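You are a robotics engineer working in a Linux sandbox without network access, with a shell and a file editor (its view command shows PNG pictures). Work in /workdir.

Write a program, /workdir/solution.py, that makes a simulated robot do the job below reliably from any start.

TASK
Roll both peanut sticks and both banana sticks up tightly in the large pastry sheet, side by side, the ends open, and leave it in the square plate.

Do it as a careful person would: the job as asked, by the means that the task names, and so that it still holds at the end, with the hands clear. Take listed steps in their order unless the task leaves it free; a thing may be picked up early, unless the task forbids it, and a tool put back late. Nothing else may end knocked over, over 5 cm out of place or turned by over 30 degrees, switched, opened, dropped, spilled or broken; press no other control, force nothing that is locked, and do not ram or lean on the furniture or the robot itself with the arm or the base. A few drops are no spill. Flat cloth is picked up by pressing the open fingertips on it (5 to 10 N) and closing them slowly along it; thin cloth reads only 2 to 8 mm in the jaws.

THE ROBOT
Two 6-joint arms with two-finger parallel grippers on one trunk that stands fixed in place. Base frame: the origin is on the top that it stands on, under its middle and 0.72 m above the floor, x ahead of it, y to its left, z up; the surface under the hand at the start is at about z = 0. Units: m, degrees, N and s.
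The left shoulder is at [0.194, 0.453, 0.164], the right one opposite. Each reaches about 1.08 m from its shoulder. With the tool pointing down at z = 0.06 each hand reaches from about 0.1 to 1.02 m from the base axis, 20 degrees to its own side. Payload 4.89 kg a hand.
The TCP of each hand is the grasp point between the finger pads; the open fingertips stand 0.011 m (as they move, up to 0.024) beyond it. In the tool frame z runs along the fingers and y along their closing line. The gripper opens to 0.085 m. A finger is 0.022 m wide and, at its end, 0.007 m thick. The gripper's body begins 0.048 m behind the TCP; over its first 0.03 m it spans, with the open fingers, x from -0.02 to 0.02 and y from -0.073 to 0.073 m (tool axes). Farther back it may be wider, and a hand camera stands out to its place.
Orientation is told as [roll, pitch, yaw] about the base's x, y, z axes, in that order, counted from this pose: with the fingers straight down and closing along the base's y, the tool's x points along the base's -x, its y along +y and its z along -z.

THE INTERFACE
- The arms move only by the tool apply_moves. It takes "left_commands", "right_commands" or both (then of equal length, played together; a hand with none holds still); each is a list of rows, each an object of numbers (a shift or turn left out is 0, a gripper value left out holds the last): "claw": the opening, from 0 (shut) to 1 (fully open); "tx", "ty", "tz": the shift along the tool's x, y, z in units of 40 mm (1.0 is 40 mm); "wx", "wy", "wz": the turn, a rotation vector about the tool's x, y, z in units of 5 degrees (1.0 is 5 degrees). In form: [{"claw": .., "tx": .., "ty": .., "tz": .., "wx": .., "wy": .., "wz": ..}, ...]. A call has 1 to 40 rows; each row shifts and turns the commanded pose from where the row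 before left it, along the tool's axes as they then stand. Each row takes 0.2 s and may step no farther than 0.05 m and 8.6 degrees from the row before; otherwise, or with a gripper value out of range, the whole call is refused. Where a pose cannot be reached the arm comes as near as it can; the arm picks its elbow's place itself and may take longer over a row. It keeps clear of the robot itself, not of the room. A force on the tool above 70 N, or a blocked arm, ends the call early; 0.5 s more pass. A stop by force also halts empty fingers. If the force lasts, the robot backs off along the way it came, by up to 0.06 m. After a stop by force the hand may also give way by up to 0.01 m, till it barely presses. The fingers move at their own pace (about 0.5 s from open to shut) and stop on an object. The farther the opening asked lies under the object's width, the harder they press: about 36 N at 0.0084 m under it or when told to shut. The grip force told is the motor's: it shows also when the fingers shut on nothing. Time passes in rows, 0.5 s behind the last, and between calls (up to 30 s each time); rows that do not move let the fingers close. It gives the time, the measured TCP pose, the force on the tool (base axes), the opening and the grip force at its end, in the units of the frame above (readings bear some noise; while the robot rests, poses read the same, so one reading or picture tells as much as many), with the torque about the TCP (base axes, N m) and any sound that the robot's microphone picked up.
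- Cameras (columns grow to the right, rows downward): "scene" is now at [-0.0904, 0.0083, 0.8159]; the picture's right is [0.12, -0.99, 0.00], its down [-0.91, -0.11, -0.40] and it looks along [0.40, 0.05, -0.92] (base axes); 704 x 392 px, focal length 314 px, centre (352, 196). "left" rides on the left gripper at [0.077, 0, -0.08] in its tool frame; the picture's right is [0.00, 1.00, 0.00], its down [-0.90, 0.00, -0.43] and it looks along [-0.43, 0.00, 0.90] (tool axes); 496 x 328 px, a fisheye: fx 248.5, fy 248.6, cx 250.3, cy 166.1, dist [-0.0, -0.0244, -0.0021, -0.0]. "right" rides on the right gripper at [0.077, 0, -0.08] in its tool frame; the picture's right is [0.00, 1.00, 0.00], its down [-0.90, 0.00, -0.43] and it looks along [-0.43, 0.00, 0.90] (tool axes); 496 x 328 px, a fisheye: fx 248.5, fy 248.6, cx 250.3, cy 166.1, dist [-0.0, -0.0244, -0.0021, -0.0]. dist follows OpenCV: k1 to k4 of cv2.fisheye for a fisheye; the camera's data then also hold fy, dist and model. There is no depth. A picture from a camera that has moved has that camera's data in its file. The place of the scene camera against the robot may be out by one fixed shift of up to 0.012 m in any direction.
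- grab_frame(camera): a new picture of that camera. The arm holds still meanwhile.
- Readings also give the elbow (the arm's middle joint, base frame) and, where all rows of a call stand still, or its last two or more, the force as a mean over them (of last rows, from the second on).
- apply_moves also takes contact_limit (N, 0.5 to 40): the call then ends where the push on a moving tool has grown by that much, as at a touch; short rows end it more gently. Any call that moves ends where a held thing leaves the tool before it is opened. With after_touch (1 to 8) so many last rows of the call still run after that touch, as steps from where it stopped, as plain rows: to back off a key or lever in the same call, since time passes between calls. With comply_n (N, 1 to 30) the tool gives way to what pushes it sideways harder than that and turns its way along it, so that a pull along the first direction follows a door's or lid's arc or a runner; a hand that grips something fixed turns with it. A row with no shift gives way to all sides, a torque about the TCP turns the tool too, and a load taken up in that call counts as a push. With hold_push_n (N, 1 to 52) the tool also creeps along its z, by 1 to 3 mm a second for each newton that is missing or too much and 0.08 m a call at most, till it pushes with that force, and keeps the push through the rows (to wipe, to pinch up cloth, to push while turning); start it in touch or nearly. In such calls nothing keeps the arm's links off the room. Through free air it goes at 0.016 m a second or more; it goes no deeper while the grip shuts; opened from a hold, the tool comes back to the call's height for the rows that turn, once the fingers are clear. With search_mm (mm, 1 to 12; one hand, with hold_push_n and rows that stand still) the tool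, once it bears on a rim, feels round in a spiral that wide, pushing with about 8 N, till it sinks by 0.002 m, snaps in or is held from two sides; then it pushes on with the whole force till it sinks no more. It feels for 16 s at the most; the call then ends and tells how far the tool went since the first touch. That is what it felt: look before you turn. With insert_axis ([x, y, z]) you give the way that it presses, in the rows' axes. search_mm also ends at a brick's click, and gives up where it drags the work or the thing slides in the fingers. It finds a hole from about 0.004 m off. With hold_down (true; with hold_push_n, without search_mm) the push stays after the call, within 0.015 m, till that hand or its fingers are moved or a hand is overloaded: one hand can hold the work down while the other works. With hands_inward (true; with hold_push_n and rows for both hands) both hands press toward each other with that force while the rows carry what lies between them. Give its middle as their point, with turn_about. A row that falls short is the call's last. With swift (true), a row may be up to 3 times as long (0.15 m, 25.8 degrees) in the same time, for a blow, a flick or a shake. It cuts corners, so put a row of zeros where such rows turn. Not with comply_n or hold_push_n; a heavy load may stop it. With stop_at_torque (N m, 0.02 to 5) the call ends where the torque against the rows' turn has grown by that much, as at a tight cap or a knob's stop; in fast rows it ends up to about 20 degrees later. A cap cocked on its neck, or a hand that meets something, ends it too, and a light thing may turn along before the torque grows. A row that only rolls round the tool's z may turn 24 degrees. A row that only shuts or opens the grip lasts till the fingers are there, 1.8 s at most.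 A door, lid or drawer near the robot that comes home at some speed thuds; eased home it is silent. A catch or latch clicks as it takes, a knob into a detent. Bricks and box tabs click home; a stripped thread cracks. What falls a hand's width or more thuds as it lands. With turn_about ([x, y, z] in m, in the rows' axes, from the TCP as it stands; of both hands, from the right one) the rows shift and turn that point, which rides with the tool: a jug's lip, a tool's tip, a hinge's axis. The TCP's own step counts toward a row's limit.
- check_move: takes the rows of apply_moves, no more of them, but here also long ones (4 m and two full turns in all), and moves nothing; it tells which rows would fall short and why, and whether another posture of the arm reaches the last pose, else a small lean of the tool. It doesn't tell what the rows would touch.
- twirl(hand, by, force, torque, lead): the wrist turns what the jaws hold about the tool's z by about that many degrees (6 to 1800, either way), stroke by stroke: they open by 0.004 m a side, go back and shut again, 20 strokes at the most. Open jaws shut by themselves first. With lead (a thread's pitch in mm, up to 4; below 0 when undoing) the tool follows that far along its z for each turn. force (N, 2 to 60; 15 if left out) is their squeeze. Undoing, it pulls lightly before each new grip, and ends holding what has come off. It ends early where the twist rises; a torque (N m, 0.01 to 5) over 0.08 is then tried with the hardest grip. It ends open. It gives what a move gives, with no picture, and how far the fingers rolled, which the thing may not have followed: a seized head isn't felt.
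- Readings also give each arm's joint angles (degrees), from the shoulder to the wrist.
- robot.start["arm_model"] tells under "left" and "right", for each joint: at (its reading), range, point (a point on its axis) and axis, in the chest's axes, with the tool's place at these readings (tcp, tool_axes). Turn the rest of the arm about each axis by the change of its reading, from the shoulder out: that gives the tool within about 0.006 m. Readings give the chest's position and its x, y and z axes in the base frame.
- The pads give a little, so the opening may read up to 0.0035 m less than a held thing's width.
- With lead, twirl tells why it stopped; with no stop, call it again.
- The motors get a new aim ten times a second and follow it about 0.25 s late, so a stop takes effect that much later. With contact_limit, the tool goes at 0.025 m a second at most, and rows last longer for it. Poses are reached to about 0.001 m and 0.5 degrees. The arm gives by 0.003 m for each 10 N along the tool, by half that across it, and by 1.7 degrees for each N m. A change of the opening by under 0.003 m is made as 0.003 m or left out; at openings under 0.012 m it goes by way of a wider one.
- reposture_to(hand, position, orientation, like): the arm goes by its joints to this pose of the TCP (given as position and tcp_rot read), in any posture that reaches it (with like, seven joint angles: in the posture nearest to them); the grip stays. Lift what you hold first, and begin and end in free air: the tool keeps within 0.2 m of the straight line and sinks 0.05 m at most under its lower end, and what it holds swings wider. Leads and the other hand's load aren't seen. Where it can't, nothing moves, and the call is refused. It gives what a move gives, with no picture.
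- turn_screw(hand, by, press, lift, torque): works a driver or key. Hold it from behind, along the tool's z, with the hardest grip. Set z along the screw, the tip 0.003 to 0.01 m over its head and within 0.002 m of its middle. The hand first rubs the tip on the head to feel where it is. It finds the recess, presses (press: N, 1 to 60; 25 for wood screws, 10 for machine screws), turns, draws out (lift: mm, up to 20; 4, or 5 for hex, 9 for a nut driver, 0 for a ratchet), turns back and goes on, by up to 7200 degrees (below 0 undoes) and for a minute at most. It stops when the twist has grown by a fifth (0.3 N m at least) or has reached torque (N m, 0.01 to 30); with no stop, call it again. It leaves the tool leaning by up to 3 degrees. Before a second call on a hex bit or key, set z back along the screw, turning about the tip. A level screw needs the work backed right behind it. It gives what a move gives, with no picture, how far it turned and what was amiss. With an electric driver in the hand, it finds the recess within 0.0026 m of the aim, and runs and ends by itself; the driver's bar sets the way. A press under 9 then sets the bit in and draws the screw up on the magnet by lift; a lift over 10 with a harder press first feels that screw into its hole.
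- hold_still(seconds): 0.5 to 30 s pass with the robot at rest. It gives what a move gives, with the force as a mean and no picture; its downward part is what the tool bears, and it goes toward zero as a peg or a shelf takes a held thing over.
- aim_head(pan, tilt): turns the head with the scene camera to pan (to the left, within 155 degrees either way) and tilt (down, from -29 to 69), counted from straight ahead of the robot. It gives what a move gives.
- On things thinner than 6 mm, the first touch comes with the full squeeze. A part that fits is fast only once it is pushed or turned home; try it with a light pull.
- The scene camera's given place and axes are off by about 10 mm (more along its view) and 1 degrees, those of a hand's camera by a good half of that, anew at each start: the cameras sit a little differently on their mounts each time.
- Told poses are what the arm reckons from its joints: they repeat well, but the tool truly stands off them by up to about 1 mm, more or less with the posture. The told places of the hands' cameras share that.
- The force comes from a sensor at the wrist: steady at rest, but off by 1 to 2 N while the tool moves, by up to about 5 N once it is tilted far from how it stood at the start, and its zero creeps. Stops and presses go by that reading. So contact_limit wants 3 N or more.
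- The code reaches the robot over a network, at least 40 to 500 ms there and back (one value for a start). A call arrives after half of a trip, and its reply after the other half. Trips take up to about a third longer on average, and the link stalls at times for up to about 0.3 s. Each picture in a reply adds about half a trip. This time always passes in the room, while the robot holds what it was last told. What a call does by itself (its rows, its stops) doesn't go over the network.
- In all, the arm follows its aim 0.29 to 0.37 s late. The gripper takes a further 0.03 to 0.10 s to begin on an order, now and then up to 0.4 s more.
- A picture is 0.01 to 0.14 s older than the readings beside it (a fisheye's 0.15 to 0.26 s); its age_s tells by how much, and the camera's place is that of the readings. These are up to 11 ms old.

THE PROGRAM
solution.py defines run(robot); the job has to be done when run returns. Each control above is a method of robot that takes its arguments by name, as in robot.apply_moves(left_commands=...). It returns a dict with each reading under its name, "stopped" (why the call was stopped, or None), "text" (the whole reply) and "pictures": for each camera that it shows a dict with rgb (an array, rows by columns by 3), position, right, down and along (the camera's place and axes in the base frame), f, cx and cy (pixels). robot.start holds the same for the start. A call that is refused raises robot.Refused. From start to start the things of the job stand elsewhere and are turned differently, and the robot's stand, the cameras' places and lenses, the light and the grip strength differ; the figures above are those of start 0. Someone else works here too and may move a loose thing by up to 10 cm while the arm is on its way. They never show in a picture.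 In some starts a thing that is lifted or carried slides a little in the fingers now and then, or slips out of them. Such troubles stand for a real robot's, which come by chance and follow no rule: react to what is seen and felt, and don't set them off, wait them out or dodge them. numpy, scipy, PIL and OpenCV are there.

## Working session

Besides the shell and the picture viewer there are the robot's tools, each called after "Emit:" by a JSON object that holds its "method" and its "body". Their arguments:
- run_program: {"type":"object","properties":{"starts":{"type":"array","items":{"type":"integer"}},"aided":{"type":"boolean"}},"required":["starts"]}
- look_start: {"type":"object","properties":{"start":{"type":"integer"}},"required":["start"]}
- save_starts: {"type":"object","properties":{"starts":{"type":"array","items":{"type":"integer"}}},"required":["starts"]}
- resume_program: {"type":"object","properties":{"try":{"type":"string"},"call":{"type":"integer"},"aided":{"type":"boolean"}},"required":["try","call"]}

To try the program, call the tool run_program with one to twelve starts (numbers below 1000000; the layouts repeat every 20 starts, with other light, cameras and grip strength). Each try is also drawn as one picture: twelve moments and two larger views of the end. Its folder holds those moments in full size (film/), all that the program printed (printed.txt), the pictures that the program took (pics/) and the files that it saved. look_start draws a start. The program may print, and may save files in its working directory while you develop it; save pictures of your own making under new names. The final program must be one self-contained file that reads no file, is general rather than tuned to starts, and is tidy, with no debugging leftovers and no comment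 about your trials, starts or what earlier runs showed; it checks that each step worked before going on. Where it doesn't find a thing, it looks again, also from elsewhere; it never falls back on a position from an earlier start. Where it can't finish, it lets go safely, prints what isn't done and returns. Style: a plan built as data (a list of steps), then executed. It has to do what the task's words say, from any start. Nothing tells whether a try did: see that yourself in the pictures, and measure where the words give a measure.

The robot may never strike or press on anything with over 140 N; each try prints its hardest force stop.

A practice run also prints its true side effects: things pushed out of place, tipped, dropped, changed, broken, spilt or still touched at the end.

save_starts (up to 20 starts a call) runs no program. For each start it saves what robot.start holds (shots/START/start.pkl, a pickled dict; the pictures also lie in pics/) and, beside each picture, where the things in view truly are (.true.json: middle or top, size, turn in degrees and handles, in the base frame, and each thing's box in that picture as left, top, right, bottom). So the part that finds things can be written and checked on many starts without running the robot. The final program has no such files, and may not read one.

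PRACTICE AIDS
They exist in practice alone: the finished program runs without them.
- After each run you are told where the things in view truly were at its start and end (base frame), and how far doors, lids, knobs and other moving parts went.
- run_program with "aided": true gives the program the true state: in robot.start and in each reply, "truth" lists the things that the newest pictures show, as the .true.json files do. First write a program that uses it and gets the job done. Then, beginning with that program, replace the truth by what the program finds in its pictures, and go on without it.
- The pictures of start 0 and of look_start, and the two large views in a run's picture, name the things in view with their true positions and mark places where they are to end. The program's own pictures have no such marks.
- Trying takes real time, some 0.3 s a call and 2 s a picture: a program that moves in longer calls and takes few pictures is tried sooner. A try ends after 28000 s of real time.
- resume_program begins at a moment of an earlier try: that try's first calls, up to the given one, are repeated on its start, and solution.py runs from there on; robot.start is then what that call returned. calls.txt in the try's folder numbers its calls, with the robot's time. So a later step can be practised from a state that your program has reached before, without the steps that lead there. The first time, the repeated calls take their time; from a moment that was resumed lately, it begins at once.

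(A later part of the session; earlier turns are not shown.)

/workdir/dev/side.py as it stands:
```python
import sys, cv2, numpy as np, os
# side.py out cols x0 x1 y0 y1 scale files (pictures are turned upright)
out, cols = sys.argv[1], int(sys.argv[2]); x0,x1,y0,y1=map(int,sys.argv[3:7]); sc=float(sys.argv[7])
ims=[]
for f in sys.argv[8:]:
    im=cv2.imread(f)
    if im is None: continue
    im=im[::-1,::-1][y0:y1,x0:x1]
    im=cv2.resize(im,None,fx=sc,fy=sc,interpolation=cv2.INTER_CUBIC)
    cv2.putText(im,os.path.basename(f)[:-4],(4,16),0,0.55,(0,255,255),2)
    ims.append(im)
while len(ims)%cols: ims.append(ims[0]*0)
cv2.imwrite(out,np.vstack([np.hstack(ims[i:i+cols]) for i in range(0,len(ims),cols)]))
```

```bash
cd /workdir; python3 dev/sum.py runs/052_* | grep -v -E 'v1[0-9]+_serv.*XXXX' | awk '/^##/{print; n=0; next} {a[++n]=$0; if(n==1||n==2||n==4) print}'; grep -h 'seen a closed' runs/052_*/log.txt | awk 'NR%2==0'; python3 dev/side.py /tmp/a.png 4 130 370 60 260 1.6 runs/052_*/v*endview.png
```

```text
## runs/052_start15 slides 0 regrips 4 ['The roll lies in the plate.']
   v107_clos sticks [[-1,8,-8],[-1,-8,-8],[-1,8,8],[-1,-8,8]] corners [[-20,13],[-20,12],[30,7],[30,7]]
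   v123_serv sticks [[0,8,-8],[0,-8,-8],[0,8,8],[0,-8,8]] corners [[-17,14],[-17,13],[26,1],[24,-1]]
   v134_serv sticks [[-1,8,-8],[-1,-8,-8],[0,8,8],[-2,-9,8]] corners [[-19,13],[-17,13],[26,1],[22,1]]
## runs/052_start306 slides 0 regrips 4 ['The roll lies in the plate.']
   v120_clos sticks [[-2,8,-8],[-1,-8,-8],[-1,8,8],[0,-9,8]] corners [[-19,12],[-19,11],[28,5],[29,4]]
   v136_serv sticks [[-3,8,-8],[-2,-9,-8],[-2,9,8],[-1,-8,8]] corners [[-19,13],[-17,11],[27,4],[24,1]]
   v147_serv sticks [[-3,9,-8],[-1,-8,-8],[-2,8,8],[-1,-8,8]] corners [[-20,12],[-18,10],[27,3],[24,3]]
## runs/052_start312 slides 0 regrips 4 ['The roll lies in the plate.']
   v103_clos sticks [[-2,8,-8],[-2,-8,-8],[-1,8,8],[0,-8,8]] corners [[-22,10],[-21,12],[30,7],[29,7]]
   v119_serv sticks [[-3,8,-8],[-2,-8,-8],[-1,8,8],[-1,-8,8]] corners [[-21,7],[-23,9],[26,5],[24,4]]
   v130_serv sticks [[-2,8,-8],[-2,-8,-8],[0,8,8],[-1,-8,8]] corners [[-24,6],[-19,10],[29,4],[21,4]]
## runs/052_start402 slides 0 regrips 4 ['The roll lies in the plate.']
   v109_clos sticks [[0,8,-8],[0,-8,-8],[0,8,8],[0,-9,8]] corners [[-21,12],[-20,8],[27,6],[27,6]]
   v125_serv sticks [[-1,8,-8],[-1,-8,-8],[-1,8,8],[-1,-8,8]] corners [[-20,11],[-20,7],[24,1],[24,4]]
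   v136_serv sticks [[0,8,-8],[-1,-8,-8],[0,8,8],[-2,-9,8]] corners [[-21,11],[-20,6],[24,1],[24,5]]
## runs/052_start416 slides 0 regrips 4 ['The roll lies in the plate.']
   v108_clos sticks [[1,8,-8],[2,-8,-8],[0,9,8],[2,-8,8]] corners [[-19,13],[-18,12],[25,7],[29,5]]
   v124_serv sticks [[1,8,-8],[0,-8,-8],[0,8,8],[1,-8,8]] corners [[-10,16],[-8,16],[26,3],[24,-3]]
   v135_serv sticks [[2,8,-8],[1,-9,-8],[0,8,8],[0,-8,8]] corners [[-10,16],[-9,16],[26,3],[25,-1]]
## runs/052_start417 slides 0 regrips 4 ['The roll lies in the plate.']
   v109_clos sticks [[0,9,-8],[-1,-9,-8],[0,9,8],[0,-8,8]] corners [[-17,14],[-20,12],[28,5],[31,6]]
   v125_serv sticks [[1,9,-8],[0,-9,-8],[1,9,8],[1,-8,8]] corners [[-17,14],[-19,13],[25,2],[26,1]]
   v136_serv sticks [[1,9,-8],[0,-8,-8],[2,8,8],[1,-9,8]] corners [[-19,14],[-18,13],[27,3],[25,2]]
## runs/052_start419 slides 0 regrips 6 ['The roll lies in the plate.']
   v111_clos sticks [[-1,8,-8],[-1,-8,-8],[-2,8,8],[-2,-8,8]] corners [[-19,11],[-18,13],[33,4],[31,6]]
   v127_serv sticks [[0,8,-8],[-1,-8,-8],[-1,8,8],[-1,-8,8]] corners [[-19,12],[-18,13],[24,-3],[23,-2]]
   v138_serv sticks [[0,8,-8],[-2,-8,-8],[-2,8,8],[-3,-9,8]] corners [[-19,12],[-16,12],[24,-4],[22,0]]
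## runs/052_start435 slides 0 regrips 4 ['The roll lies in the plate.']
   v101_clos sticks [[-1,8,-8],[-1,-8,-8],[-1,8,8],[0,-8,8]] corners [[-20,13],[-18,13],[29,6],[30,6]]
   v117_serv sticks [[-3,9,-8],[-3,-8,-8],[-3,9,8],[-2,-9,8]] corners [[-7,16],[-11,15],[25,-1],[25,-2]]
   v128_serv sticks [[-3,8,-8],[-3,-8,-8],[-3,8,8],[-1,-8,8]] corners [[-8,16],[-9,16],[25,0],[25,-3]]
    seen a closed roll B(475.3,-205.1,34 y131.8 128.7x41.9)
    seen a closed roll B(476.2,-202.9,34 y131.9 130.2x43.9)
    seen a closed roll B(481.2,-207.4,34 y132.7 128.1x45.4)
    seen a closed roll B(475.0,-208.1,34 y134.9 129.0x43.0)
    seen a closed roll B(474.8,-202.5,34 y132.6 128.8x41.7)
    seen a closed roll B(475.3,-202.6,34 y132.9 129.9x44.0)
    seen a closed roll B(474.2,-206.1,34 y131.3 127.1x42.8)
    seen a closed roll B(476.7,-204.4,34 y135.0 128.7x43.1)
```

View /tmp/a.png

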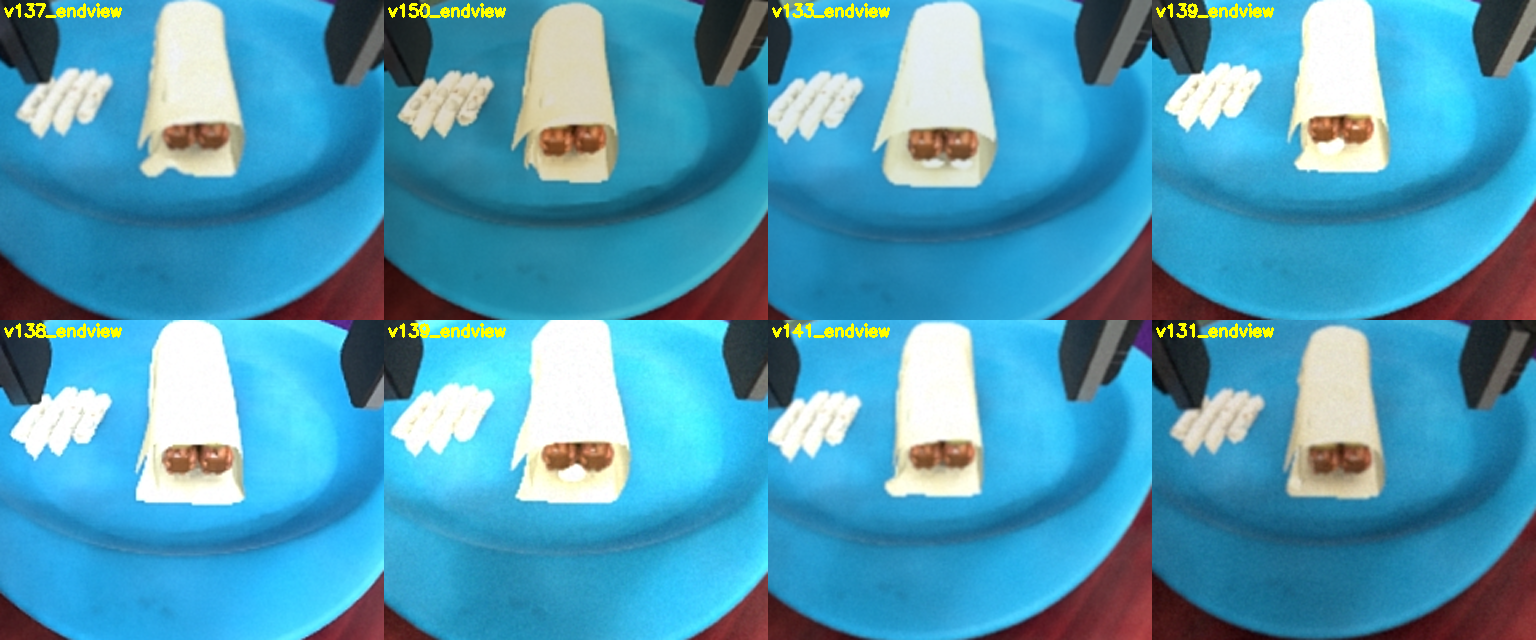

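Emit:
{"method": "run_program", "body": {"starts": [500,501,503,504,505,507,508,509,510,511,513,514]}}

```text
start 500: the program ran to its end; ended at 211 s after 157 calls; force stops 0; side effects: none; picture: runs/053_start500/film.png
truly, at the start (base frame, m): plate top [0.43, -0.151, 0.004], turned 90.0 degrees; large pastry sheet middle [0.181, 0.062, 0.008], its own corners [[0.075, 0.112, 0.008], [0.091, -0.012, 0.008], [0.287, 0.012, 0.008], [0.272, 0.136, 0.008]], 100% lying open; peanut stick middle [0.193, 0.344, 0.012], turned 0.0 degrees; peanut stick middle [0.193, 0.303, 0.012], turned 0.0 degrees; banana stick middle [0.193, 0.262, 0.012], turned 0.0 degrees; banana stick middle [0.193, 0.221, 0.012], turned 0.0 degrees; wide bowl middle [0.412, 0.073, 0.041], turned 90.0 degrees; pastry wrapper middle [0.433, 0.06, 0.011], its own corners [[0.46, 0.041, 0.022], [0.446, 0.085, 0.009], [0.405, 0.077, 0.008], [0.416, 0.039, 0.01]], 100% lying open; pastry wrapper middle [0.448, 0.088, 0.01], its own corners [[0.467, 0.068, 0.02], [0.458, 0.111, 0.027], [0.431, 0.107, 0.004], [0.431, 0.062, 0.004]], 93% lying open; pastry wrapper middle [0.43, 0.066, 0.009], its own corners [[0.464, 0.048, 0.023], [0.443, 0.091, 0.008], [0.398, 0.084, 0.006], [0.412, 0.042, 0.008]], 100% lying open; pastry wrapper middle [0.434, 0.073, 0.008], its own corners [[0.467, 0.057, 0.022], [0.449, 0.096, 0.011], [0.402, 0.088, 0.006], [0.414, 0.049, 0.008]], 100% lying open; pastry wrapper middle [0.419, 0.066, 0.01], its own corners [[0.455, 0.062, 0.014], [0.427, 0.097, 0.006], [0.385, 0.071, 0.006], [0.407, 0.034, 0.01]], 100% lying open; pastry wrapper middle [0.425, 0.049, 0.008], its own corners [[0.449, 0.033, 0.019], [0.451, 0.071, 0.006], [0.395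, 0.065, 0.005], [0.404, 0.028, 0.01]], 100% lying open; pastry wrapper middle [0.412, 0.064, 0.01], its own corners [[0.441, 0.054, 0.012], [0.425, 0.09, 0.008], [0.386, 0.077, 0.006], [0.403, 0.034, 0.01]], 100% lying open; pastry wrapper middle [0.431, 0.077, 0.007], its own corners [[0.466, 0.066, 0.02], [0.445, 0.106, 0.012], [0.395, 0.085, 0.005], [0.413, 0.05, 0.008]], 100% lying open; pastry wrapper middle [0.416, 0.053, 0.009], its own corners [[0.444, 0.036, 0.015], [0.437, 0.075, 0.008], [0.389, 0.069, 0.005], [0.393, 0.031, 0.01]], 100% lying open
truly, at the end (base frame, m): plate top [0.429, -0.151, 0.004], turned 90.0 degrees; large pastry sheet middle [0.425, -0.151, 0.025], its own corners [[0.453, -0.21, 0.032], [0.371, -0.124, 0.03], [0.397, -0.092, 0.023], [0.485, -0.179, 0.023]], 24% lying open; peanut stick middle [0.43, -0.147, 0.013], turned -46.0 degrees; peanut stick middle [0.418, -0.159, 0.013], turned -46.0 degrees; square plate middle [0.43, -0.151, 0.018], turned 90.0 degrees; peanut roll middle [0.464, -0.115, 0.009], turned 123.0 degrees; peanut roll middle [0.471, -0.104, 0.009], turned 123.0 degrees; peanut roll middle [0.48, -0.097, 0.009], turned 123.0 degrees; peanut roll middle [0.488, -0.091, 0.011], turned 126.0 degrees; wide bowl middle [0.412, 0.073, 0.041], turned 90.0 degrees; pastry wrapper middle [0.412, 0.064, 0.01], its own corners [[0.441, 0.054, 0.012], [0.425, 0.09, 0.008], [0.386, 0.077, 0.006], [0.403, 0.034, 0.01]], 100% lying open; pastry wrapper middle [0.433, 0.06, 0.011], its own corners [[0.46, 0.041, 0.022], [0.446, 0.085, 0.009], [0.405, 0.077, 0.008], [0.416, 0.039, 0.01]], 100% lying open; pastry wrapper middle [0.419, 0.066, 0.01], its own corners [[0.455, 0.062, 0.014], [0.427, 0.097, 0.006], [0.385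, 0.071, 0.006], [0.407, 0.034, 0.01]], 100% lying open; pastry wrapper middle [0.43, 0.066, 0.009], its own corners [[0.464, 0.048, 0.023], [0.443, 0.091, 0.008], [0.398, 0.084, 0.006], [0.412, 0.042, 0.008]], 100% lying open; pastry wrapper middle [0.434, 0.073, 0.008], its own corners [[0.467, 0.057, 0.022], [0.449, 0.096, 0.011], [0.402, 0.088, 0.006], [0.414, 0.049, 0.008]], 100% lying open; pastry wrapper middle [0.431, 0.077, 0.007], its own corners [[0.466, 0.066, 0.02], [0.445, 0.106, 0.012], [0.395, 0.085, 0.005], [0.413, 0.05, 0.008]], 100% lying open
Could not wind the inner flap round the sticks: the inner flap does not lie over the sticks.
The roll lies in the plate.

start 501: the program ran to its end; ended at 194 s after 140 calls; force stops 0; side effects: none; picture: runs/053_start501/film.png
truly, at the start (base frame, m): plate top [0.48, -0.151, 0.004], turned 90.0 degrees; large pastry sheet middle [0.267, 0.051, 0.008], its own corners [[0.166, 0.111, 0.008], [0.17, -0.014, 0.008], [0.368, -0.009, 0.008], [0.364, 0.116, 0.008]], 100% lying open; peanut stick middle [0.243, 0.344, 0.012], turned 0.0 degrees; peanut stick middle [0.243, 0.303, 0.012], turned 0.0 degrees; banana stick middle [0.243, 0.262, 0.012], turned 0.0 degrees; banana stick middle [0.243, 0.221, 0.012], turned 0.0 degrees; wide bowl middle [0.462, 0.073, 0.041], turned 90.0 degrees; pastry wrapper middle [0.462, 0.065, 0.01], its own corners [[0.491, 0.054, 0.012], [0.475, 0.09, 0.008], [0.436, 0.078, 0.006], [0.453, 0.034, 0.01]], 100% lying open; pastry wrapper middle [0.469, 0.066, 0.01], its own corners [[0.505, 0.062, 0.014], [0.477, 0.097, 0.006], [0.435, 0.071, 0.006], [0.457, 0.034, 0.01]], 100% lying open; pastry wrapper middle [0.483, 0.06, 0.011], its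 own corners [[0.51, 0.041, 0.022], [0.496, 0.085, 0.009], [0.455, 0.077, 0.008], [0.466, 0.039, 0.01]], 100% lying open; pastry wrapper middle [0.498, 0.088, 0.01], its own corners [[0.517, 0.068, 0.02], [0.508, 0.111, 0.027], [0.481, 0.107, 0.004], [0.481, 0.063, 0.004]], 93% lying open; pastry wrapper middle [0.462, 0.068, 0.009], its own corners [[0.487, 0.051, 0.011], [0.484, 0.094, 0.006], [0.439, 0.082, 0.006], [0.437, 0.043, 0.006]], 100% lying open; pastry wrapper middle [0.48, 0.066, 0.009], its own corners [[0.514, 0.048, 0.023], [0.493, 0.091, 0.008], [0.448, 0.084, 0.006], [0.462, 0.043, 0.008]], 100% lying open; pastry wrapper middle [0.484, 0.073, 0.008], its own corners [[0.517, 0.058, 0.022], [0.499, 0.097, 0.011], [0.452, 0.088, 0.006], [0.464, 0.049, 0.008]], 100% lying open; pastry wrapper middle [0.481, 0.077, 0.007], its own corners [[0.516, 0.067, 0.02], [0.495, 0.107, 0.012], [0.445, 0.086, 0.005], [0.463, 0.05, 0.008]], 100% lying open; pastry wrapper middle [0.466, 0.053, 0.009], its own corners [[0.494, 0.036, 0.015], [0.487, 0.075, 0.008], [0.439, 0.069, 0.005], [0.443, 0.031, 0.01]], 100% lying open
truly, at the end (base frame, m): plate top [0.48, -0.151, 0.004], turned 90.0 degrees; large pastry sheet middle [0.477, -0.15, 0.023], its own corners [[0.51, -0.204, 0.037], [0.425, -0.118, 0.037], [0.449, -0.09, 0.02], [0.534, -0.181, 0.019]], 25% lying open; peanut stick middle [0.478, -0.147, 0.013], turned -46.0 degrees; peanut stick middle [0.466, -0.158, 0.013], turned -46.0 degrees; banana stick middle [0.466, -0.158, 0.029], turned -46.0 degrees; square plate middle [0.48, -0.151, 0.018], turned 90.0 degrees; peanut roll middle [0.514, -0.114, 0.009], turned 123.0 degrees; peanut roll middle [0.521, -0.104, 0.009], turned 123.0 degrees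; peanut roll middle [0.53, -0.097, 0.009], turned 123.0 degrees; peanut roll middle [0.538, -0.091, 0.011], turned 126.0 degrees; wide bowl middle [0.462, 0.073, 0.041], turned 90.0 degrees; pastry wrapper middle [0.462, 0.065, 0.01], its own corners [[0.491, 0.054, 0.012], [0.475, 0.09, 0.008], [0.436, 0.078, 0.006], [0.453, 0.034, 0.01]], 100% lying open; pastry wrapper middle [0.469, 0.066, 0.01], its own corners [[0.505, 0.062, 0.014], [0.477, 0.097, 0.006], [0.435, 0.071, 0.006], [0.457, 0.034, 0.01]], 100% lying open; pastry wrapper middle [0.483, 0.06, 0.011], its own corners [[0.51, 0.041, 0.022], [0.496, 0.085, 0.009], [0.455, 0.077, 0.008], [0.466, 0.039, 0.01]], 100% lying open; pastry wrapper middle [0.48, 0.066, 0.009], its own corners [[0.514, 0.048, 0.023], [0.493, 0.091, 0.008], [0.448, 0.084, 0.006], [0.462, 0.043, 0.008]], 100% lying open; pastry wrapper middle [0.484, 0.073, 0.008], its own corners [[0.517, 0.058, 0.022], [0.499, 0.097, 0.011], [0.452, 0.088, 0.006], [0.464, 0.049, 0.008]], 100% lying open
The roll lies in the plate.

start 503: the program ran to its end; ended at 247 s after 173 calls; force stops 0; side effects: none; picture: runs/053_start503/film.png
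truly, at the start (base frame, m): plate top [0.48, -0.201, 0.004], turned 90.0 degrees; large pastry sheet middle [0.25, 0.001, 0.008], its own corners [[0.15, 0.062, 0.008], [0.152, -0.063, 0.008], [0.35, -0.06, 0.008], [0.348, 0.065, 0.008]], 100% lying open; peanut stick middle [0.235, 0.275, 0.012], turned 3.0 degrees; peanut stick middle [0.237, 0.234, 0.012], turned 3.0 degrees; banana stick middle [0.24, 0.193, 0.012], turned 3.0 degrees; banana stick middle [0.242, 0.152, 0.012], turned 3.0 degrees; wide bowl middle [0.462, 0.023, 0.041], turned 90.0 degrees; pastry wrapper middle [0.462, 0.014, 0.01], its own corners [[0.491, 0.004, 0.012], [0.475, 0.04, 0.008], [0.436, 0.027, 0.006], [0.453, -0.016, 0.01]], 100% lying open; pastry wrapper middle [0.483, 0.01, 0.011], its own corners [[0.51, -0.009, 0.022], [0.496, 0.035, 0.009], [0.455, 0.027, 0.008], [0.466, -0.011, 0.01]], 100% lying open; pastry wrapper middle [0.469, 0.016, 0.01], its own corners [[0.505, 0.012, 0.014], [0.477, 0.047, 0.006], [0.435, 0.021, 0.006], [0.457, -0.016, 0.01]], 100% lying open; pastry wrapper middle [0.498, 0.038, 0.01], its own corners [[0.517, 0.018, 0.02], [0.508, 0.061, 0.027], [0.481, 0.057, 0.004], [0.481, 0.012, 0.004]], 93% lying open; pastry wrapper middle [0.48, 0.016, 0.009], its own corners [[0.514, -0.002, 0.023], [0.493, 0.041, 0.008], [0.448, 0.034, 0.006], [0.462, -0.008, 0.008]], 100% lying open; pastry wrapper middle [0.462, 0.018, 0.009], its own corners [[0.487, 0.001, 0.011], [0.484, 0.044, 0.006], [0.439, 0.032, 0.006], [0.437, -0.007, 0.006]], 100% lying open; pastry wrapper middle [0.484, 0.023, 0.008], its own corners [[0.517, 0.007, 0.022], [0.499, 0.046, 0.011], [0.452, 0.038, 0.006], [0.464, -0.001, 0.008]], 100% lying open; pastry wrapper middle [0.466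, 0.003, 0.009], its own corners [[0.494, -0.014, 0.015], [0.487, 0.025, 0.008], [0.439, 0.019, 0.005], [0.443, -0.019, 0.01]], 100% lying open; pastry wrapper middle [0.481, 0.027, 0.007], its own corners [[0.516, 0.016, 0.02], [0.495, 0.056, 0.012], [0.445, 0.035, 0.005], [0.463, 0.0, 0.008]], 100% lying open
truly, at the end (base frame, m): plate top [0.48, -0.201, 0.004], turned 90.0 degrees; large pastry sheet middle [0.25, -0.006, 0.027], its own corners [[0.291, -0.017, 0.03], [0.203, -0.017, 0.043], [0.189, 0.009, 0.048], [0.311, 0.013, 0.042]], 34% lying open; rolling board middle [0.25, 0.001, 0.004], turned -89.0 degrees; filling tray middle [0.239, 0.213, 0.006], turned -87.0 degrees; wide bowl middle [0.462, 0.023, 0.041], turned 90.0 degrees; pastry wrapper middle [0.462, 0.014, 0.01], its own corners [[0.491, 0.004, 0.012], [0.475, 0.04, 0.008], [0.436, 0.027, 0.006], [0.453, -0.016, 0.01]], 100% lying open; pastry wrapper middle [0.469, 0.016, 0.01], its own corners [[0.505, 0.012, 0.014], [0.477, 0.047, 0.006], [0.435, 0.021, 0.006], [0.457, -0.016, 0.01]], 100% lying open; pastry wrapper middle [0.48, 0.016, 0.009], its own corners [[0.514, -0.002, 0.023], [0.493, 0.041, 0.008], [0.448, 0.034, 0.006], [0.462, -0.008, 0.008]], 100% lying open; pastry wrapper middle [0.483, 0.01, 0.011], its own corners [[0.51, -0.009, 0.022], [0.496, 0.035, 0.009], [0.455, 0.027, 0.008], [0.466, -0.011, 0.01]], 100% lying open; pastry wrapper middle [0.481, 0.027, 0.007], its own corners [[0.516, 0.016, 0.02], [0.495, 0.056, 0.012], [0.445, 0.035, 0.005], [0.463, 0.0, 0.008]], 100% lying open; pastry wrapper middle [0.484, 0.023, 0.008], its own corners [[0.517, 0.007, 0.022], [0.499, 0.046, 0.011], [0.452, 0.038, 0.006], [0.464, -0.001, 0.008]], 100% lying open; pastry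 wrapper middle [0.498, 0.038, 0.01], its own corners [[0.517, 0.018, 0.02], [0.508, 0.061, 0.027], [0.481, 0.057, 0.004], [0.481, 0.012, 0.004]], 93% lying open; ribbed bowl middle [0.47, 0.179, 0.041], turned 90.0 degrees; square plate middle [0.48, -0.201, 0.018], turned 90.0 degrees; peanut roll middle [0.521, -0.154, 0.009], turned 123.0 degrees; peanut roll middle [0.53, -0.147, 0.009], turned 123.0 degrees
Could not wind the inner flap round the sticks: the inner flap does not lie over the sticks.
Could not wind the inner flap round the sticks: the inner flap does not lie over the sticks.
Could not wind the inner flap round the sticks: the inner flap does not lie over the sticks.
Could not wind the outer flap round them: the outer flap does not lie round the roll.
Could not tighten the roll: something is in the way of the fingers.
Could not tighten the roll: something is in the way of the fingers.
Not done: tighten the roll; find room in the plate; put the roll in the plate; leave the roll tightly closed.

start 504: the program ran to its end; ended at 230 s after 145 calls; force stops 0; side effects: none; picture: runs/053_start504/film.png
truly, at the start (base frame, m): plate top [0.43, -0.151, 0.004], turned 90.0 degrees; large pastry sheet middle [0.199, 0.058, 0.008], its own corners [[0.101, 0.122, 0.008], [0.099, -0.003, 0.008], [0.297, -0.006, 0.008], [0.299, 0.119, 0.008]], 100% lying open; peanut stick middle [0.187, 0.328, 0.012], turned 0.0 degrees; peanut stick middle [0.186, 0.287, 0.012], turned 0.0 degrees; banana stick middle [0.186, 0.246, 0.012], turned 0.0 degrees; banana stick middle [0.186, 0.205, 0.012], turned 0.0 degrees; wide bowl middle [0.412, 0.073, 0.041], turned 90.0 degrees; pastry wrapper middle [0.448, 0.088, 0.01], its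 own corners [[0.467, 0.068, 0.02], [0.458, 0.111, 0.027], [0.431, 0.107, 0.004], [0.431, 0.062, 0.004]], 93% lying open; pastry wrapper middle [0.433, 0.06, 0.011], its own corners [[0.46, 0.041, 0.022], [0.446, 0.085, 0.009], [0.405, 0.077, 0.008], [0.416, 0.039, 0.01]], 100% lying open; pastry wrapper middle [0.434, 0.073, 0.008], its own corners [[0.467, 0.057, 0.022], [0.449, 0.096, 0.011], [0.402, 0.088, 0.006], [0.414, 0.049, 0.008]], 100% lying open; pastry wrapper middle [0.43, 0.066, 0.009], its own corners [[0.464, 0.048, 0.023], [0.443, 0.091, 0.008], [0.398, 0.084, 0.006], [0.412, 0.042, 0.008]], 100% lying open; pastry wrapper middle [0.419, 0.066, 0.01], its own corners [[0.455, 0.062, 0.014], [0.427, 0.097, 0.006], [0.385, 0.071, 0.006], [0.407, 0.034, 0.01]], 100% lying open; pastry wrapper middle [0.431, 0.077, 0.007], its own corners [[0.466, 0.066, 0.02], [0.445, 0.106, 0.012], [0.395, 0.085, 0.005], [0.413, 0.05, 0.008]], 100% lying open; pastry wrapper middle [0.412, 0.064, 0.01], its own corners [[0.441, 0.054, 0.012], [0.425, 0.09, 0.008], [0.386, 0.077, 0.006], [0.403, 0.034, 0.01]], 100% lying open; pastry wrapper middle [0.412, 0.068, 0.009], its own corners [[0.437, 0.051, 0.011], [0.434, 0.094, 0.006], [0.389, 0.082, 0.006], [0.387, 0.043, 0.006]], 100% lying open; pastry wrapper middle [0.416, 0.053, 0.009], its own corners [[0.444, 0.036, 0.015], [0.437, 0.075, 0.008], [0.389, 0.069, 0.005], [0.393, 0.031, 0.01]], 100% lying open
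truly, at the end (base frame, m): large pastry sheet middle [0.425, -0.153, 0.025], its own corners [[0.45, -0.211, 0.032], [0.369, -0.122, 0.034], [0.4, -0.091, 0.023], [0.484, -0.181, 0.023]], 25% lying open; peanut stick middle [0.429, -0.148, 0.013], turned -46.0 degrees; peanut stick middle [0.417, -0.159, 0.013], turned -46.0 degrees; square plate middle [0.429, -0.151, 0.018], turned 90.0 degrees; peanut roll middle [0.464, -0.115, 0.009], turned 123.0 degrees; peanut roll middle [0.471, -0.104, 0.009], turned 123.0 degrees; peanut roll middle [0.48, -0.097, 0.009], turned 123.0 degrees; peanut roll middle [0.488, -0.091, 0.011], turned 126.0 degrees; wide bowl middle [0.412, 0.073, 0.041], turned 90.0 degrees; pastry wrapper middle [0.412, 0.064, 0.01], its own corners [[0.441, 0.054, 0.012], [0.425, 0.09, 0.008], [0.386, 0.077, 0.006], [0.403, 0.034, 0.01]], 100% lying open; pastry wrapper middle [0.433, 0.06, 0.011], its own corners [[0.46, 0.041, 0.022], [0.446, 0.085, 0.009], [0.405, 0.077, 0.008], [0.416, 0.039, 0.01]], 100% lying open; pastry wrapper middle [0.419, 0.066, 0.01], its own corners [[0.455, 0.062, 0.014], [0.427, 0.097, 0.006], [0.385, 0.071, 0.006], [0.407, 0.034, 0.01]], 100% lying open; pastry wrapper middle [0.43, 0.066, 0.009], its own corners [[0.464, 0.048, 0.023], [0.443, 0.091, 0.008], [0.398, 0.084, 0.006], [0.412, 0.042, 0.008]], 100% lying open; pastry wrapper middle [0.434, 0.073, 0.008], its own corners [[0.467, 0.057, 0.022], [0.449, 0.096, 0.011], [0.402, 0.088, 0.006], [0.414, 0.049, 0.008]], 100% lying open; pastry wrapper middle [0.431, 0.077, 0.007], its own corners [[0.466, 0.066, 0.02], [0.445, 0.106, 0.012], [0.395, 0.085, 0.005], [0.413, 0.05, 0.008]], 100% lying open; pastry wrapper middle [0.448, 0.088, 0.01], its own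 corners [[0.467, 0.068, 0.02], [0.458, 0.111, 0.027], [0.431, 0.107, 0.004], [0.431, 0.062, 0.004]], 93% lying open
The roll lies in the plate.

start 505: the program ran to its end; ended at 206 s after 136 calls; force stops 0; side effects: none; picture: runs/053_start505/film.png
truly, at the start (base frame, m): plate top [0.48, -0.151, 0.004], turned 90.0 degrees; large pastry sheet middle [0.249, 0.034, 0.008], its own corners [[0.148, 0.094, 0.008], [0.152, -0.031, 0.008], [0.35, -0.025, 0.008], [0.346, 0.1, 0.008]], 100% lying open; peanut stick middle [0.243, 0.344, 0.012], turned 0.0 degrees; peanut stick middle [0.243, 0.303, 0.012], turned 0.0 degrees; banana stick middle [0.243, 0.262, 0.012], turned 0.0 degrees; banana stick middle [0.243, 0.221, 0.012], turned 0.0 degrees; wide bowl middle [0.462, 0.073, 0.041], turned 90.0 degrees; pastry wrapper middle [0.483, 0.06, 0.011], its own corners [[0.51, 0.041, 0.022], [0.496, 0.085, 0.009], [0.455, 0.077, 0.008], [0.466, 0.039, 0.01]], 100% lying open; pastry wrapper middle [0.462, 0.064, 0.01], its own corners [[0.491, 0.054, 0.012], [0.475, 0.09, 0.008], [0.436, 0.077, 0.006], [0.453, 0.034, 0.01]], 100% lying open; pastry wrapper middle [0.469, 0.066, 0.01], its own corners [[0.505, 0.062, 0.014], [0.477, 0.097, 0.006], [0.435, 0.071, 0.006], [0.457, 0.034, 0.01]], 100% lying open; pastry wrapper middle [0.466, 0.053, 0.009], its own corners [[0.494, 0.036, 0.015], [0.487, 0.075, 0.008], [0.439, 0.069, 0.005], [0.443, 0.031, 0.01]], 100% lying open; pastry wrapper middle [0.475, 0.049, 0.008], its own corners [[0.499, 0.033, 0.019], [0.501, 0.071, 0.006], [0.445, 0.065, 0.005], [0.454, 0.028, 0.01]], 100% lying open; pastry wrapper middle [0.48, 0.066, 0.009], its own corners [[0.514, 0.048, 0.023],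 [0.493, 0.091, 0.008], [0.448, 0.084, 0.006], [0.462, 0.042, 0.008]], 100% lying open; pastry wrapper middle [0.462, 0.068, 0.009], its own corners [[0.487, 0.051, 0.011], [0.484, 0.094, 0.006], [0.439, 0.082, 0.006], [0.437, 0.043, 0.006]], 100% lying open; pastry wrapper middle [0.464, 0.044, 0.006], its own corners [[0.485, 0.035, 0.007], [0.466, 0.072, 0.004], [0.442, 0.052, 0.004], [0.461, 0.019, 0.019]], 100% lying open; pastry wrapper middle [0.484, 0.073, 0.008], its own corners [[0.517, 0.057, 0.022], [0.499, 0.096, 0.011], [0.452, 0.088, 0.006], [0.464, 0.049, 0.008]], 100% lying open
truly, at the end (base frame, m): plate top [0.479, -0.151, 0.004], turned 90.0 degrees; large pastry sheet middle [0.473, -0.153, 0.025], its own corners [[0.496, -0.212, 0.029], [0.416, -0.122, 0.032], [0.448, -0.092, 0.023], [0.531, -0.184, 0.023]], 25% lying open; peanut stick middle [0.477, -0.147, 0.013], turned -47.0 degrees; peanut stick middle [0.465, -0.158, 0.013], turned -47.0 degrees; square plate middle [0.48, -0.151, 0.018], turned 90.0 degrees; peanut roll middle [0.514, -0.115, 0.009], turned 123.0 degrees; peanut roll middle [0.521, -0.104, 0.009], turned 123.0 degrees; peanut roll middle [0.53, -0.097, 0.009], turned 123.0 degrees; peanut roll middle [0.538, -0.091, 0.011], turned 126.0 degrees; wide bowl middle [0.462, 0.073, 0.041], turned 90.0 degrees; pastry wrapper middle [0.483, 0.06, 0.011], its own corners [[0.51, 0.041, 0.022], [0.496, 0.085, 0.009], [0.455, 0.077, 0.008], [0.466, 0.039, 0.01]], 100% lying open; pastry wrapper middle [0.469, 0.066, 0.01], its own corners [[0.505, 0.062, 0.014], [0.477, 0.097, 0.006], [0.435, 0.071, 0.006], [0.457, 0.034, 0.01]], 100% lying open; pastry wrapper middle [0.48, 0.066, 0.009], its own corners [[0.514, 0.048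, 0.023], [0.493, 0.091, 0.008], [0.448, 0.084, 0.006], [0.462, 0.042, 0.008]], 100% lying open; pastry wrapper middle [0.484, 0.073, 0.008], its own corners [[0.517, 0.057, 0.022], [0.499, 0.096, 0.011], [0.452, 0.088, 0.006], [0.464, 0.049, 0.008]], 100% lying open; pastry wrapper middle [0.481, 0.077, 0.007], its own corners [[0.516, 0.066, 0.02], [0.495, 0.106, 0.012], [0.445, 0.085, 0.005], [0.463, 0.05, 0.008]], 100% lying open; pastry wrapper middle [0.498, 0.088, 0.01], its own corners [[0.517, 0.068, 0.02], [0.508, 0.111, 0.027], [0.481, 0.107, 0.004], [0.481, 0.062, 0.004]], 93% lying open
The roll lies in the plate.

start 507: the program ran to its end; ended at 254 s after 147 calls; force stops 0; side effects: none; picture: runs/053_start507/film.png
truly, at the start (base frame, m): plate top [0.43, -0.151, 0.004], turned 90.0 degrees; large pastry sheet middle [0.184, 0.05, 0.008], its own corners [[0.091, 0.122, 0.008], [0.079, -0.003, 0.008], [0.276, -0.022, 0.008], [0.288, 0.102, 0.008]], 100% lying open; peanut stick middle [0.183, 0.342, 0.012], turned 1.0 degrees; peanut stick middle [0.184, 0.301, 0.012], turned 1.0 degrees; banana stick middle [0.185, 0.26, 0.012], turned 1.0 degrees; banana stick middle [0.186, 0.219, 0.012], turned 1.0 degrees; wide bowl middle [0.412, 0.073, 0.041], turned 90.0 degrees; pastry wrapper middle [0.412, 0.064, 0.01], its own corners [[0.441, 0.054, 0.012], [0.425, 0.09, 0.008], [0.386, 0.077, 0.006], [0.403, 0.034, 0.01]], 100% lying open; pastry wrapper middle [0.419, 0.066, 0.01], its own corners [[0.455, 0.062, 0.014], [0.427, 0.097, 0.006], [0.385, 0.071, 0.006], [0.407, 0.034, 0.01]], 100% lying open; pastry wrapper middle [0.412, 0.068, 0.009], its own corners [[0.437, 0.051, 0.011], [0.434, 0.094, 0.006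], [0.389, 0.082, 0.006], [0.387, 0.043, 0.006]], 100% lying open; pastry wrapper middle [0.416, 0.053, 0.009], its own corners [[0.444, 0.036, 0.015], [0.437, 0.075, 0.008], [0.389, 0.069, 0.005], [0.393, 0.031, 0.01]], 100% lying open; pastry wrapper middle [0.433, 0.06, 0.011], its own corners [[0.46, 0.041, 0.022], [0.446, 0.085, 0.009], [0.405, 0.077, 0.008], [0.416, 0.039, 0.01]], 100% lying open; pastry wrapper middle [0.43, 0.066, 0.009], its own corners [[0.464, 0.048, 0.023], [0.443, 0.091, 0.008], [0.398, 0.084, 0.006], [0.412, 0.042, 0.008]], 100% lying open; pastry wrapper middle [0.434, 0.073, 0.008], its own corners [[0.467, 0.057, 0.022], [0.449, 0.096, 0.011], [0.402, 0.088, 0.006], [0.414, 0.049, 0.008]], 100% lying open; pastry wrapper middle [0.425, 0.049, 0.008], its own corners [[0.449, 0.033, 0.019], [0.451, 0.071, 0.006], [0.395, 0.065, 0.005], [0.404, 0.028, 0.01]], 100% lying open; pastry wrapper middle [0.431, 0.077, 0.007], its own corners [[0.466, 0.066, 0.02], [0.445, 0.106, 0.012], [0.395, 0.085, 0.005], [0.413, 0.05, 0.008]], 100% lying open
truly, at the end (base frame, m): large pastry sheet middle [0.428, -0.151, 0.023], its own corners [[0.459, -0.205, 0.036], [0.374, -0.119, 0.036], [0.398, -0.094, 0.014], [0.485, -0.183, 0.016]], 25% lying open; peanut stick middle [0.429, -0.148, 0.013], turned -46.0 degrees; peanut stick middle [0.417, -0.159, 0.013], turned -46.0 degrees; square plate middle [0.43, -0.151, 0.018], turned 90.0 degrees; peanut roll middle [0.464, -0.115, 0.009], turned 123.0 degrees; peanut roll middle [0.471, -0.104, 0.009], turned 123.0 degrees; peanut roll middle [0.48, -0.097, 0.009], turned 123.0 degrees; peanut roll middle [0.488, -0.091, 0.011], turned 126.0 degrees; pastry wrapper middle [0.416, 0.053, 0.009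], its own corners [[0.444, 0.036, 0.015], [0.437, 0.075, 0.008], [0.389, 0.069, 0.005], [0.393, 0.031, 0.01]], 100% lying open; pastry wrapper middle [0.425, 0.049, 0.008], its own corners [[0.449, 0.033, 0.019], [0.451, 0.071, 0.006], [0.395, 0.065, 0.005], [0.404, 0.028, 0.01]], 100% lying open; wide bowl middle [0.412, 0.073, 0.041], turned 90.0 degrees; pastry wrapper middle [0.412, 0.064, 0.01], its own corners [[0.441, 0.054, 0.012], [0.425, 0.09, 0.008], [0.386, 0.077, 0.006], [0.403, 0.034, 0.01]], 100% lying open; pastry wrapper middle [0.433, 0.06, 0.011], its own corners [[0.46, 0.041, 0.022], [0.446, 0.085, 0.009], [0.405, 0.077, 0.008], [0.416, 0.039, 0.01]], 100% lying open; pastry wrapper middle [0.419, 0.066, 0.01], its own corners [[0.455, 0.062, 0.014], [0.427, 0.097, 0.006], [0.385, 0.071, 0.006], [0.407, 0.034, 0.01]], 100% lying open; pastry wrapper middle [0.43, 0.066, 0.009], its own corners [[0.464, 0.048, 0.023], [0.443, 0.091, 0.008], [0.398, 0.084, 0.006], [0.412, 0.042, 0.008]], 100% lying open; pastry wrapper middle [0.434, 0.073, 0.008], its own corners [[0.467, 0.057, 0.022], [0.449, 0.096, 0.011], [0.402, 0.088, 0.006], [0.414, 0.049, 0.008]], 100% lying open
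The roll lies in the plate.

start 508: the program ran to its end; ended at 263 s after 149 calls; force stops 0; side effects: none; picture: runs/053_start508/film.png
truly, at the start (base frame, m): plate top [0.48, -0.151, 0.004], turned 90.0 degrees; large pastry sheet middle [0.246, 0.063, 0.008], its own corners [[0.151, 0.132, 0.008], [0.143, 0.007, 0.008], [0.341, -0.005, 0.008], [0.348, 0.12, 0.008]], 100% lying open; peanut stick middle [0.243, 0.344, 0.012], turned 0.0 degrees; peanut stick middle [0.243, 0.303, 0.012], turned 0.0 degrees; banana stick middle [0.243, 0.262, 0.012], turned 0.0 degrees; banana stick middle [0.243, 0.221, 0.012], turned 0.0 degrees; wide bowl middle [0.462, 0.073, 0.041], turned 90.0 degrees; pastry wrapper middle [0.462, 0.064, 0.01], its own corners [[0.491, 0.054, 0.012], [0.475, 0.09, 0.008], [0.436, 0.077, 0.006], [0.453, 0.034, 0.01]], 100% lying open; pastry wrapper middle [0.466, 0.053, 0.009], its own corners [[0.494, 0.036, 0.015], [0.487, 0.075, 0.008], [0.439, 0.069, 0.005], [0.443, 0.031, 0.01]], 100% lying open; pastry wrapper middle [0.462, 0.068, 0.009], its own corners [[0.487, 0.051, 0.011], [0.484, 0.094, 0.006], [0.439, 0.082, 0.006], [0.437, 0.043, 0.006]], 100% lying open; pastry wrapper middle [0.469, 0.066, 0.01], its own corners [[0.505, 0.062, 0.014], [0.477, 0.097, 0.006], [0.435, 0.071, 0.006], [0.457, 0.034, 0.01]], 100% lying open; pastry wrapper middle [0.483, 0.06, 0.011], its own corners [[0.51, 0.041, 0.022], [0.496, 0.085, 0.009], [0.455, 0.077, 0.008], [0.466, 0.039, 0.01]], 100% lying open; pastry wrapper middle [0.475, 0.049, 0.008], its own corners [[0.499, 0.033, 0.019], [0.501, 0.071, 0.006], [0.445, 0.065, 0.005], [0.454, 0.028, 0.01]], 100% lying open; pastry wrapper middle [0.48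, 0.066, 0.009], its own corners [[0.514, 0.048, 0.023], [0.493, 0.091, 0.008], [0.448, 0.084, 0.006], [0.462, 0.042, 0.008]], 100% lying open; pastry wrapper middle [0.484, 0.073, 0.008], its own corners [[0.517, 0.057, 0.022], [0.499, 0.096, 0.011], [0.452, 0.088, 0.006], [0.464, 0.049, 0.008]], 100% lying open; pastry wrapper middle [0.481, 0.077, 0.007], its own corners [[0.516, 0.066, 0.02], [0.495, 0.106, 0.012], [0.445, 0.085, 0.005], [0.463, 0.05, 0.008]], 100% lying open
truly, at the end (base frame, m): plate top [0.479, -0.151, 0.004], turned 90.0 degrees; large pastry sheet middle [0.474, -0.15, 0.024], its own corners [[0.502, -0.205, 0.036], [0.422, -0.121, 0.036], [0.448, -0.091, 0.021], [0.533, -0.179, 0.023]], 25% lying open; peanut stick middle [0.477, -0.147, 0.013], turned -46.0 degrees; peanut stick middle [0.465, -0.157, 0.013], turned -46.0 degrees; banana stick middle [0.465, -0.158, 0.029], turned -47.0 degrees; square plate middle [0.48, -0.151, 0.018], turned 90.0 degrees; peanut roll middle [0.514, -0.115, 0.009], turned 123.0 degrees; peanut roll middle [0.521, -0.104, 0.009], turned 123.0 degrees; peanut roll middle [0.53, -0.097, 0.009], turned 123.0 degrees; peanut roll middle [0.538, -0.091, 0.011], turned 126.0 degrees; wide bowl middle [0.462, 0.073, 0.041], turned 90.0 degrees; pastry wrapper middle [0.462, 0.064, 0.01], its own corners [[0.491, 0.054, 0.012], [0.475, 0.09, 0.008], [0.436, 0.077, 0.006], [0.453, 0.034, 0.01]], 100% lying open; pastry wrapper middle [0.483, 0.06, 0.011], its own corners [[0.51, 0.041, 0.022], [0.496, 0.085, 0.009], [0.455, 0.077, 0.008], [0.466, 0.039, 0.01]], 100% lying open; pastry wrapper middle [0.469, 0.066, 0.01], its own corners [[0.505, 0.062, 0.014], [0.477, 0.097, 0.006], [0.435, 0.071, 0.006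], [0.457, 0.034, 0.01]], 100% lying open; pastry wrapper middle [0.462, 0.068, 0.009], its own corners [[0.487, 0.051, 0.011], [0.484, 0.094, 0.006], [0.439, 0.082, 0.006], [0.437, 0.043, 0.006]], 100% lying open; pastry wrapper middle [0.48, 0.066, 0.009], its own corners [[0.514, 0.048, 0.023], [0.493, 0.091, 0.008], [0.448, 0.084, 0.006], [0.462, 0.042, 0.008]], 100% lying open
The roll lies in the plate.

start 509: the program ran to its end; ended at 242 s after 134 calls; force stops 0; side effects: none; picture: runs/053_start509/film.png
truly, at the start (base frame, m): plate top [0.48, -0.201, 0.004], turned 90.0 degrees; large pastry sheet middle [0.235, -0.003, 0.008], its own corners [[0.135, 0.058, 0.008], [0.136, -0.067, 0.008], [0.334, -0.065, 0.008], [0.333, 0.06, 0.008]], 100% lying open; peanut stick middle [0.237, 0.283, 0.012], turned 4.0 degrees; peanut stick middle [0.24, 0.243, 0.012], turned 4.0 degrees; banana stick middle [0.243, 0.202, 0.012], turned 4.0 degrees; banana stick middle [0.246, 0.161, 0.012], turned 4.0 degrees; wide bowl middle [0.462, 0.023, 0.041], turned 90.0 degrees; pastry wrapper middle [0.483, 0.01, 0.011], its own corners [[0.51, -0.009, 0.022], [0.496, 0.035, 0.009], [0.455, 0.027, 0.008], [0.466, -0.011, 0.01]], 100% lying open; peanut roll middle [0.619, 0.031, 0.009], turned 106.0 degrees; pastry wrapper middle [0.498, 0.038, 0.01], its own corners [[0.517, 0.018, 0.02], [0.508, 0.061, 0.027], [0.481, 0.057, 0.004], [0.481, 0.012, 0.004]], 93% lying open; pastry wrapper middle [0.48, 0.016, 0.009], its own corners [[0.514, -0.002, 0.023], [0.493, 0.041, 0.008], [0.448, 0.034, 0.006], [0.462, -0.008, 0.008]], 100% lying open; pastry wrapper middle [0.475, -0.001, 0.008], its own corners [[0.499, -0.017, 0.019],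 [0.501, 0.021, 0.006], [0.445, 0.015, 0.005], [0.454, -0.022, 0.01]], 100% lying open; pastry wrapper middle [0.484, 0.023, 0.008], its own corners [[0.517, 0.007, 0.022], [0.499, 0.046, 0.011], [0.452, 0.038, 0.006], [0.464, -0.001, 0.008]], 100% lying open; peanut roll middle [0.538, -0.141, 0.011], turned 126.0 degrees; pastry wrapper middle [0.466, 0.003, 0.009], its own corners [[0.494, -0.014, 0.015], [0.487, 0.025, 0.008], [0.439, 0.019, 0.005], [0.443, -0.019, 0.01]], 100% lying open; pastry wrapper middle [0.469, 0.016, 0.01], its own corners [[0.505, 0.012, 0.014], [0.477, 0.047, 0.006], [0.435, 0.021, 0.006], [0.457, -0.016, 0.01]], 100% lying open
truly, at the end (base frame, m): plate top [0.479, -0.201, 0.004], turned 90.0 degrees; large pastry sheet middle [0.476, -0.198, 0.023], its own corners [[0.507, -0.253, 0.036], [0.425, -0.163, 0.037], [0.448, -0.138, 0.019], [0.531, -0.231, 0.017]], 25% lying open; peanut stick middle [0.478, -0.195, 0.013], turned -47.0 degrees; peanut stick middle [0.467, -0.206, 0.013], turned -47.0 degrees; square plate middle [0.48, -0.201, 0.018], turned 90.0 degrees; peanut roll middle [0.514, -0.165, 0.009], turned 123.0 degrees; peanut roll middle [0.521, -0.154, 0.009], turned 123.0 degrees; peanut roll middle [0.53, -0.147, 0.009], turned 123.0 degrees; peanut roll middle [0.538, -0.141, 0.011], turned 126.0 degrees; wide bowl middle [0.462, 0.023, 0.041], turned 90.0 degrees; pastry wrapper middle [0.469, 0.016, 0.01], its own corners [[0.505, 0.012, 0.014], [0.477, 0.047, 0.006], [0.435, 0.021, 0.006], [0.457, -0.016, 0.01]], 100% lying open; pastry wrapper middle [0.483, 0.01, 0.011], its own corners [[0.51, -0.009, 0.022], [0.496, 0.035, 0.009], [0.455, 0.027, 0.008], [0.466, -0.011, 0.01]], 100% lying open; pastry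 wrapper middle [0.48, 0.016, 0.009], its own corners [[0.514, -0.002, 0.023], [0.493, 0.041, 0.008], [0.448, 0.034, 0.006], [0.462, -0.008, 0.008]], 100% lying open; pastry wrapper middle [0.484, 0.023, 0.008], its own corners [[0.517, 0.007, 0.022], [0.499, 0.046, 0.011], [0.452, 0.038, 0.006], [0.464, -0.001, 0.008]], 100% lying open; pastry wrapper middle [0.481, 0.027, 0.007], its own corners [[0.516, 0.016, 0.02], [0.495, 0.056, 0.012], [0.445, 0.035, 0.005], [0.463, 0.0, 0.008]], 100% lying open; pastry wrapper middle [0.498, 0.038, 0.01], its own corners [[0.517, 0.018, 0.02], [0.508, 0.061, 0.027], [0.481, 0.057, 0.004], [0.481, 0.012, 0.004]], 93% lying open
The roll lies in the plate.

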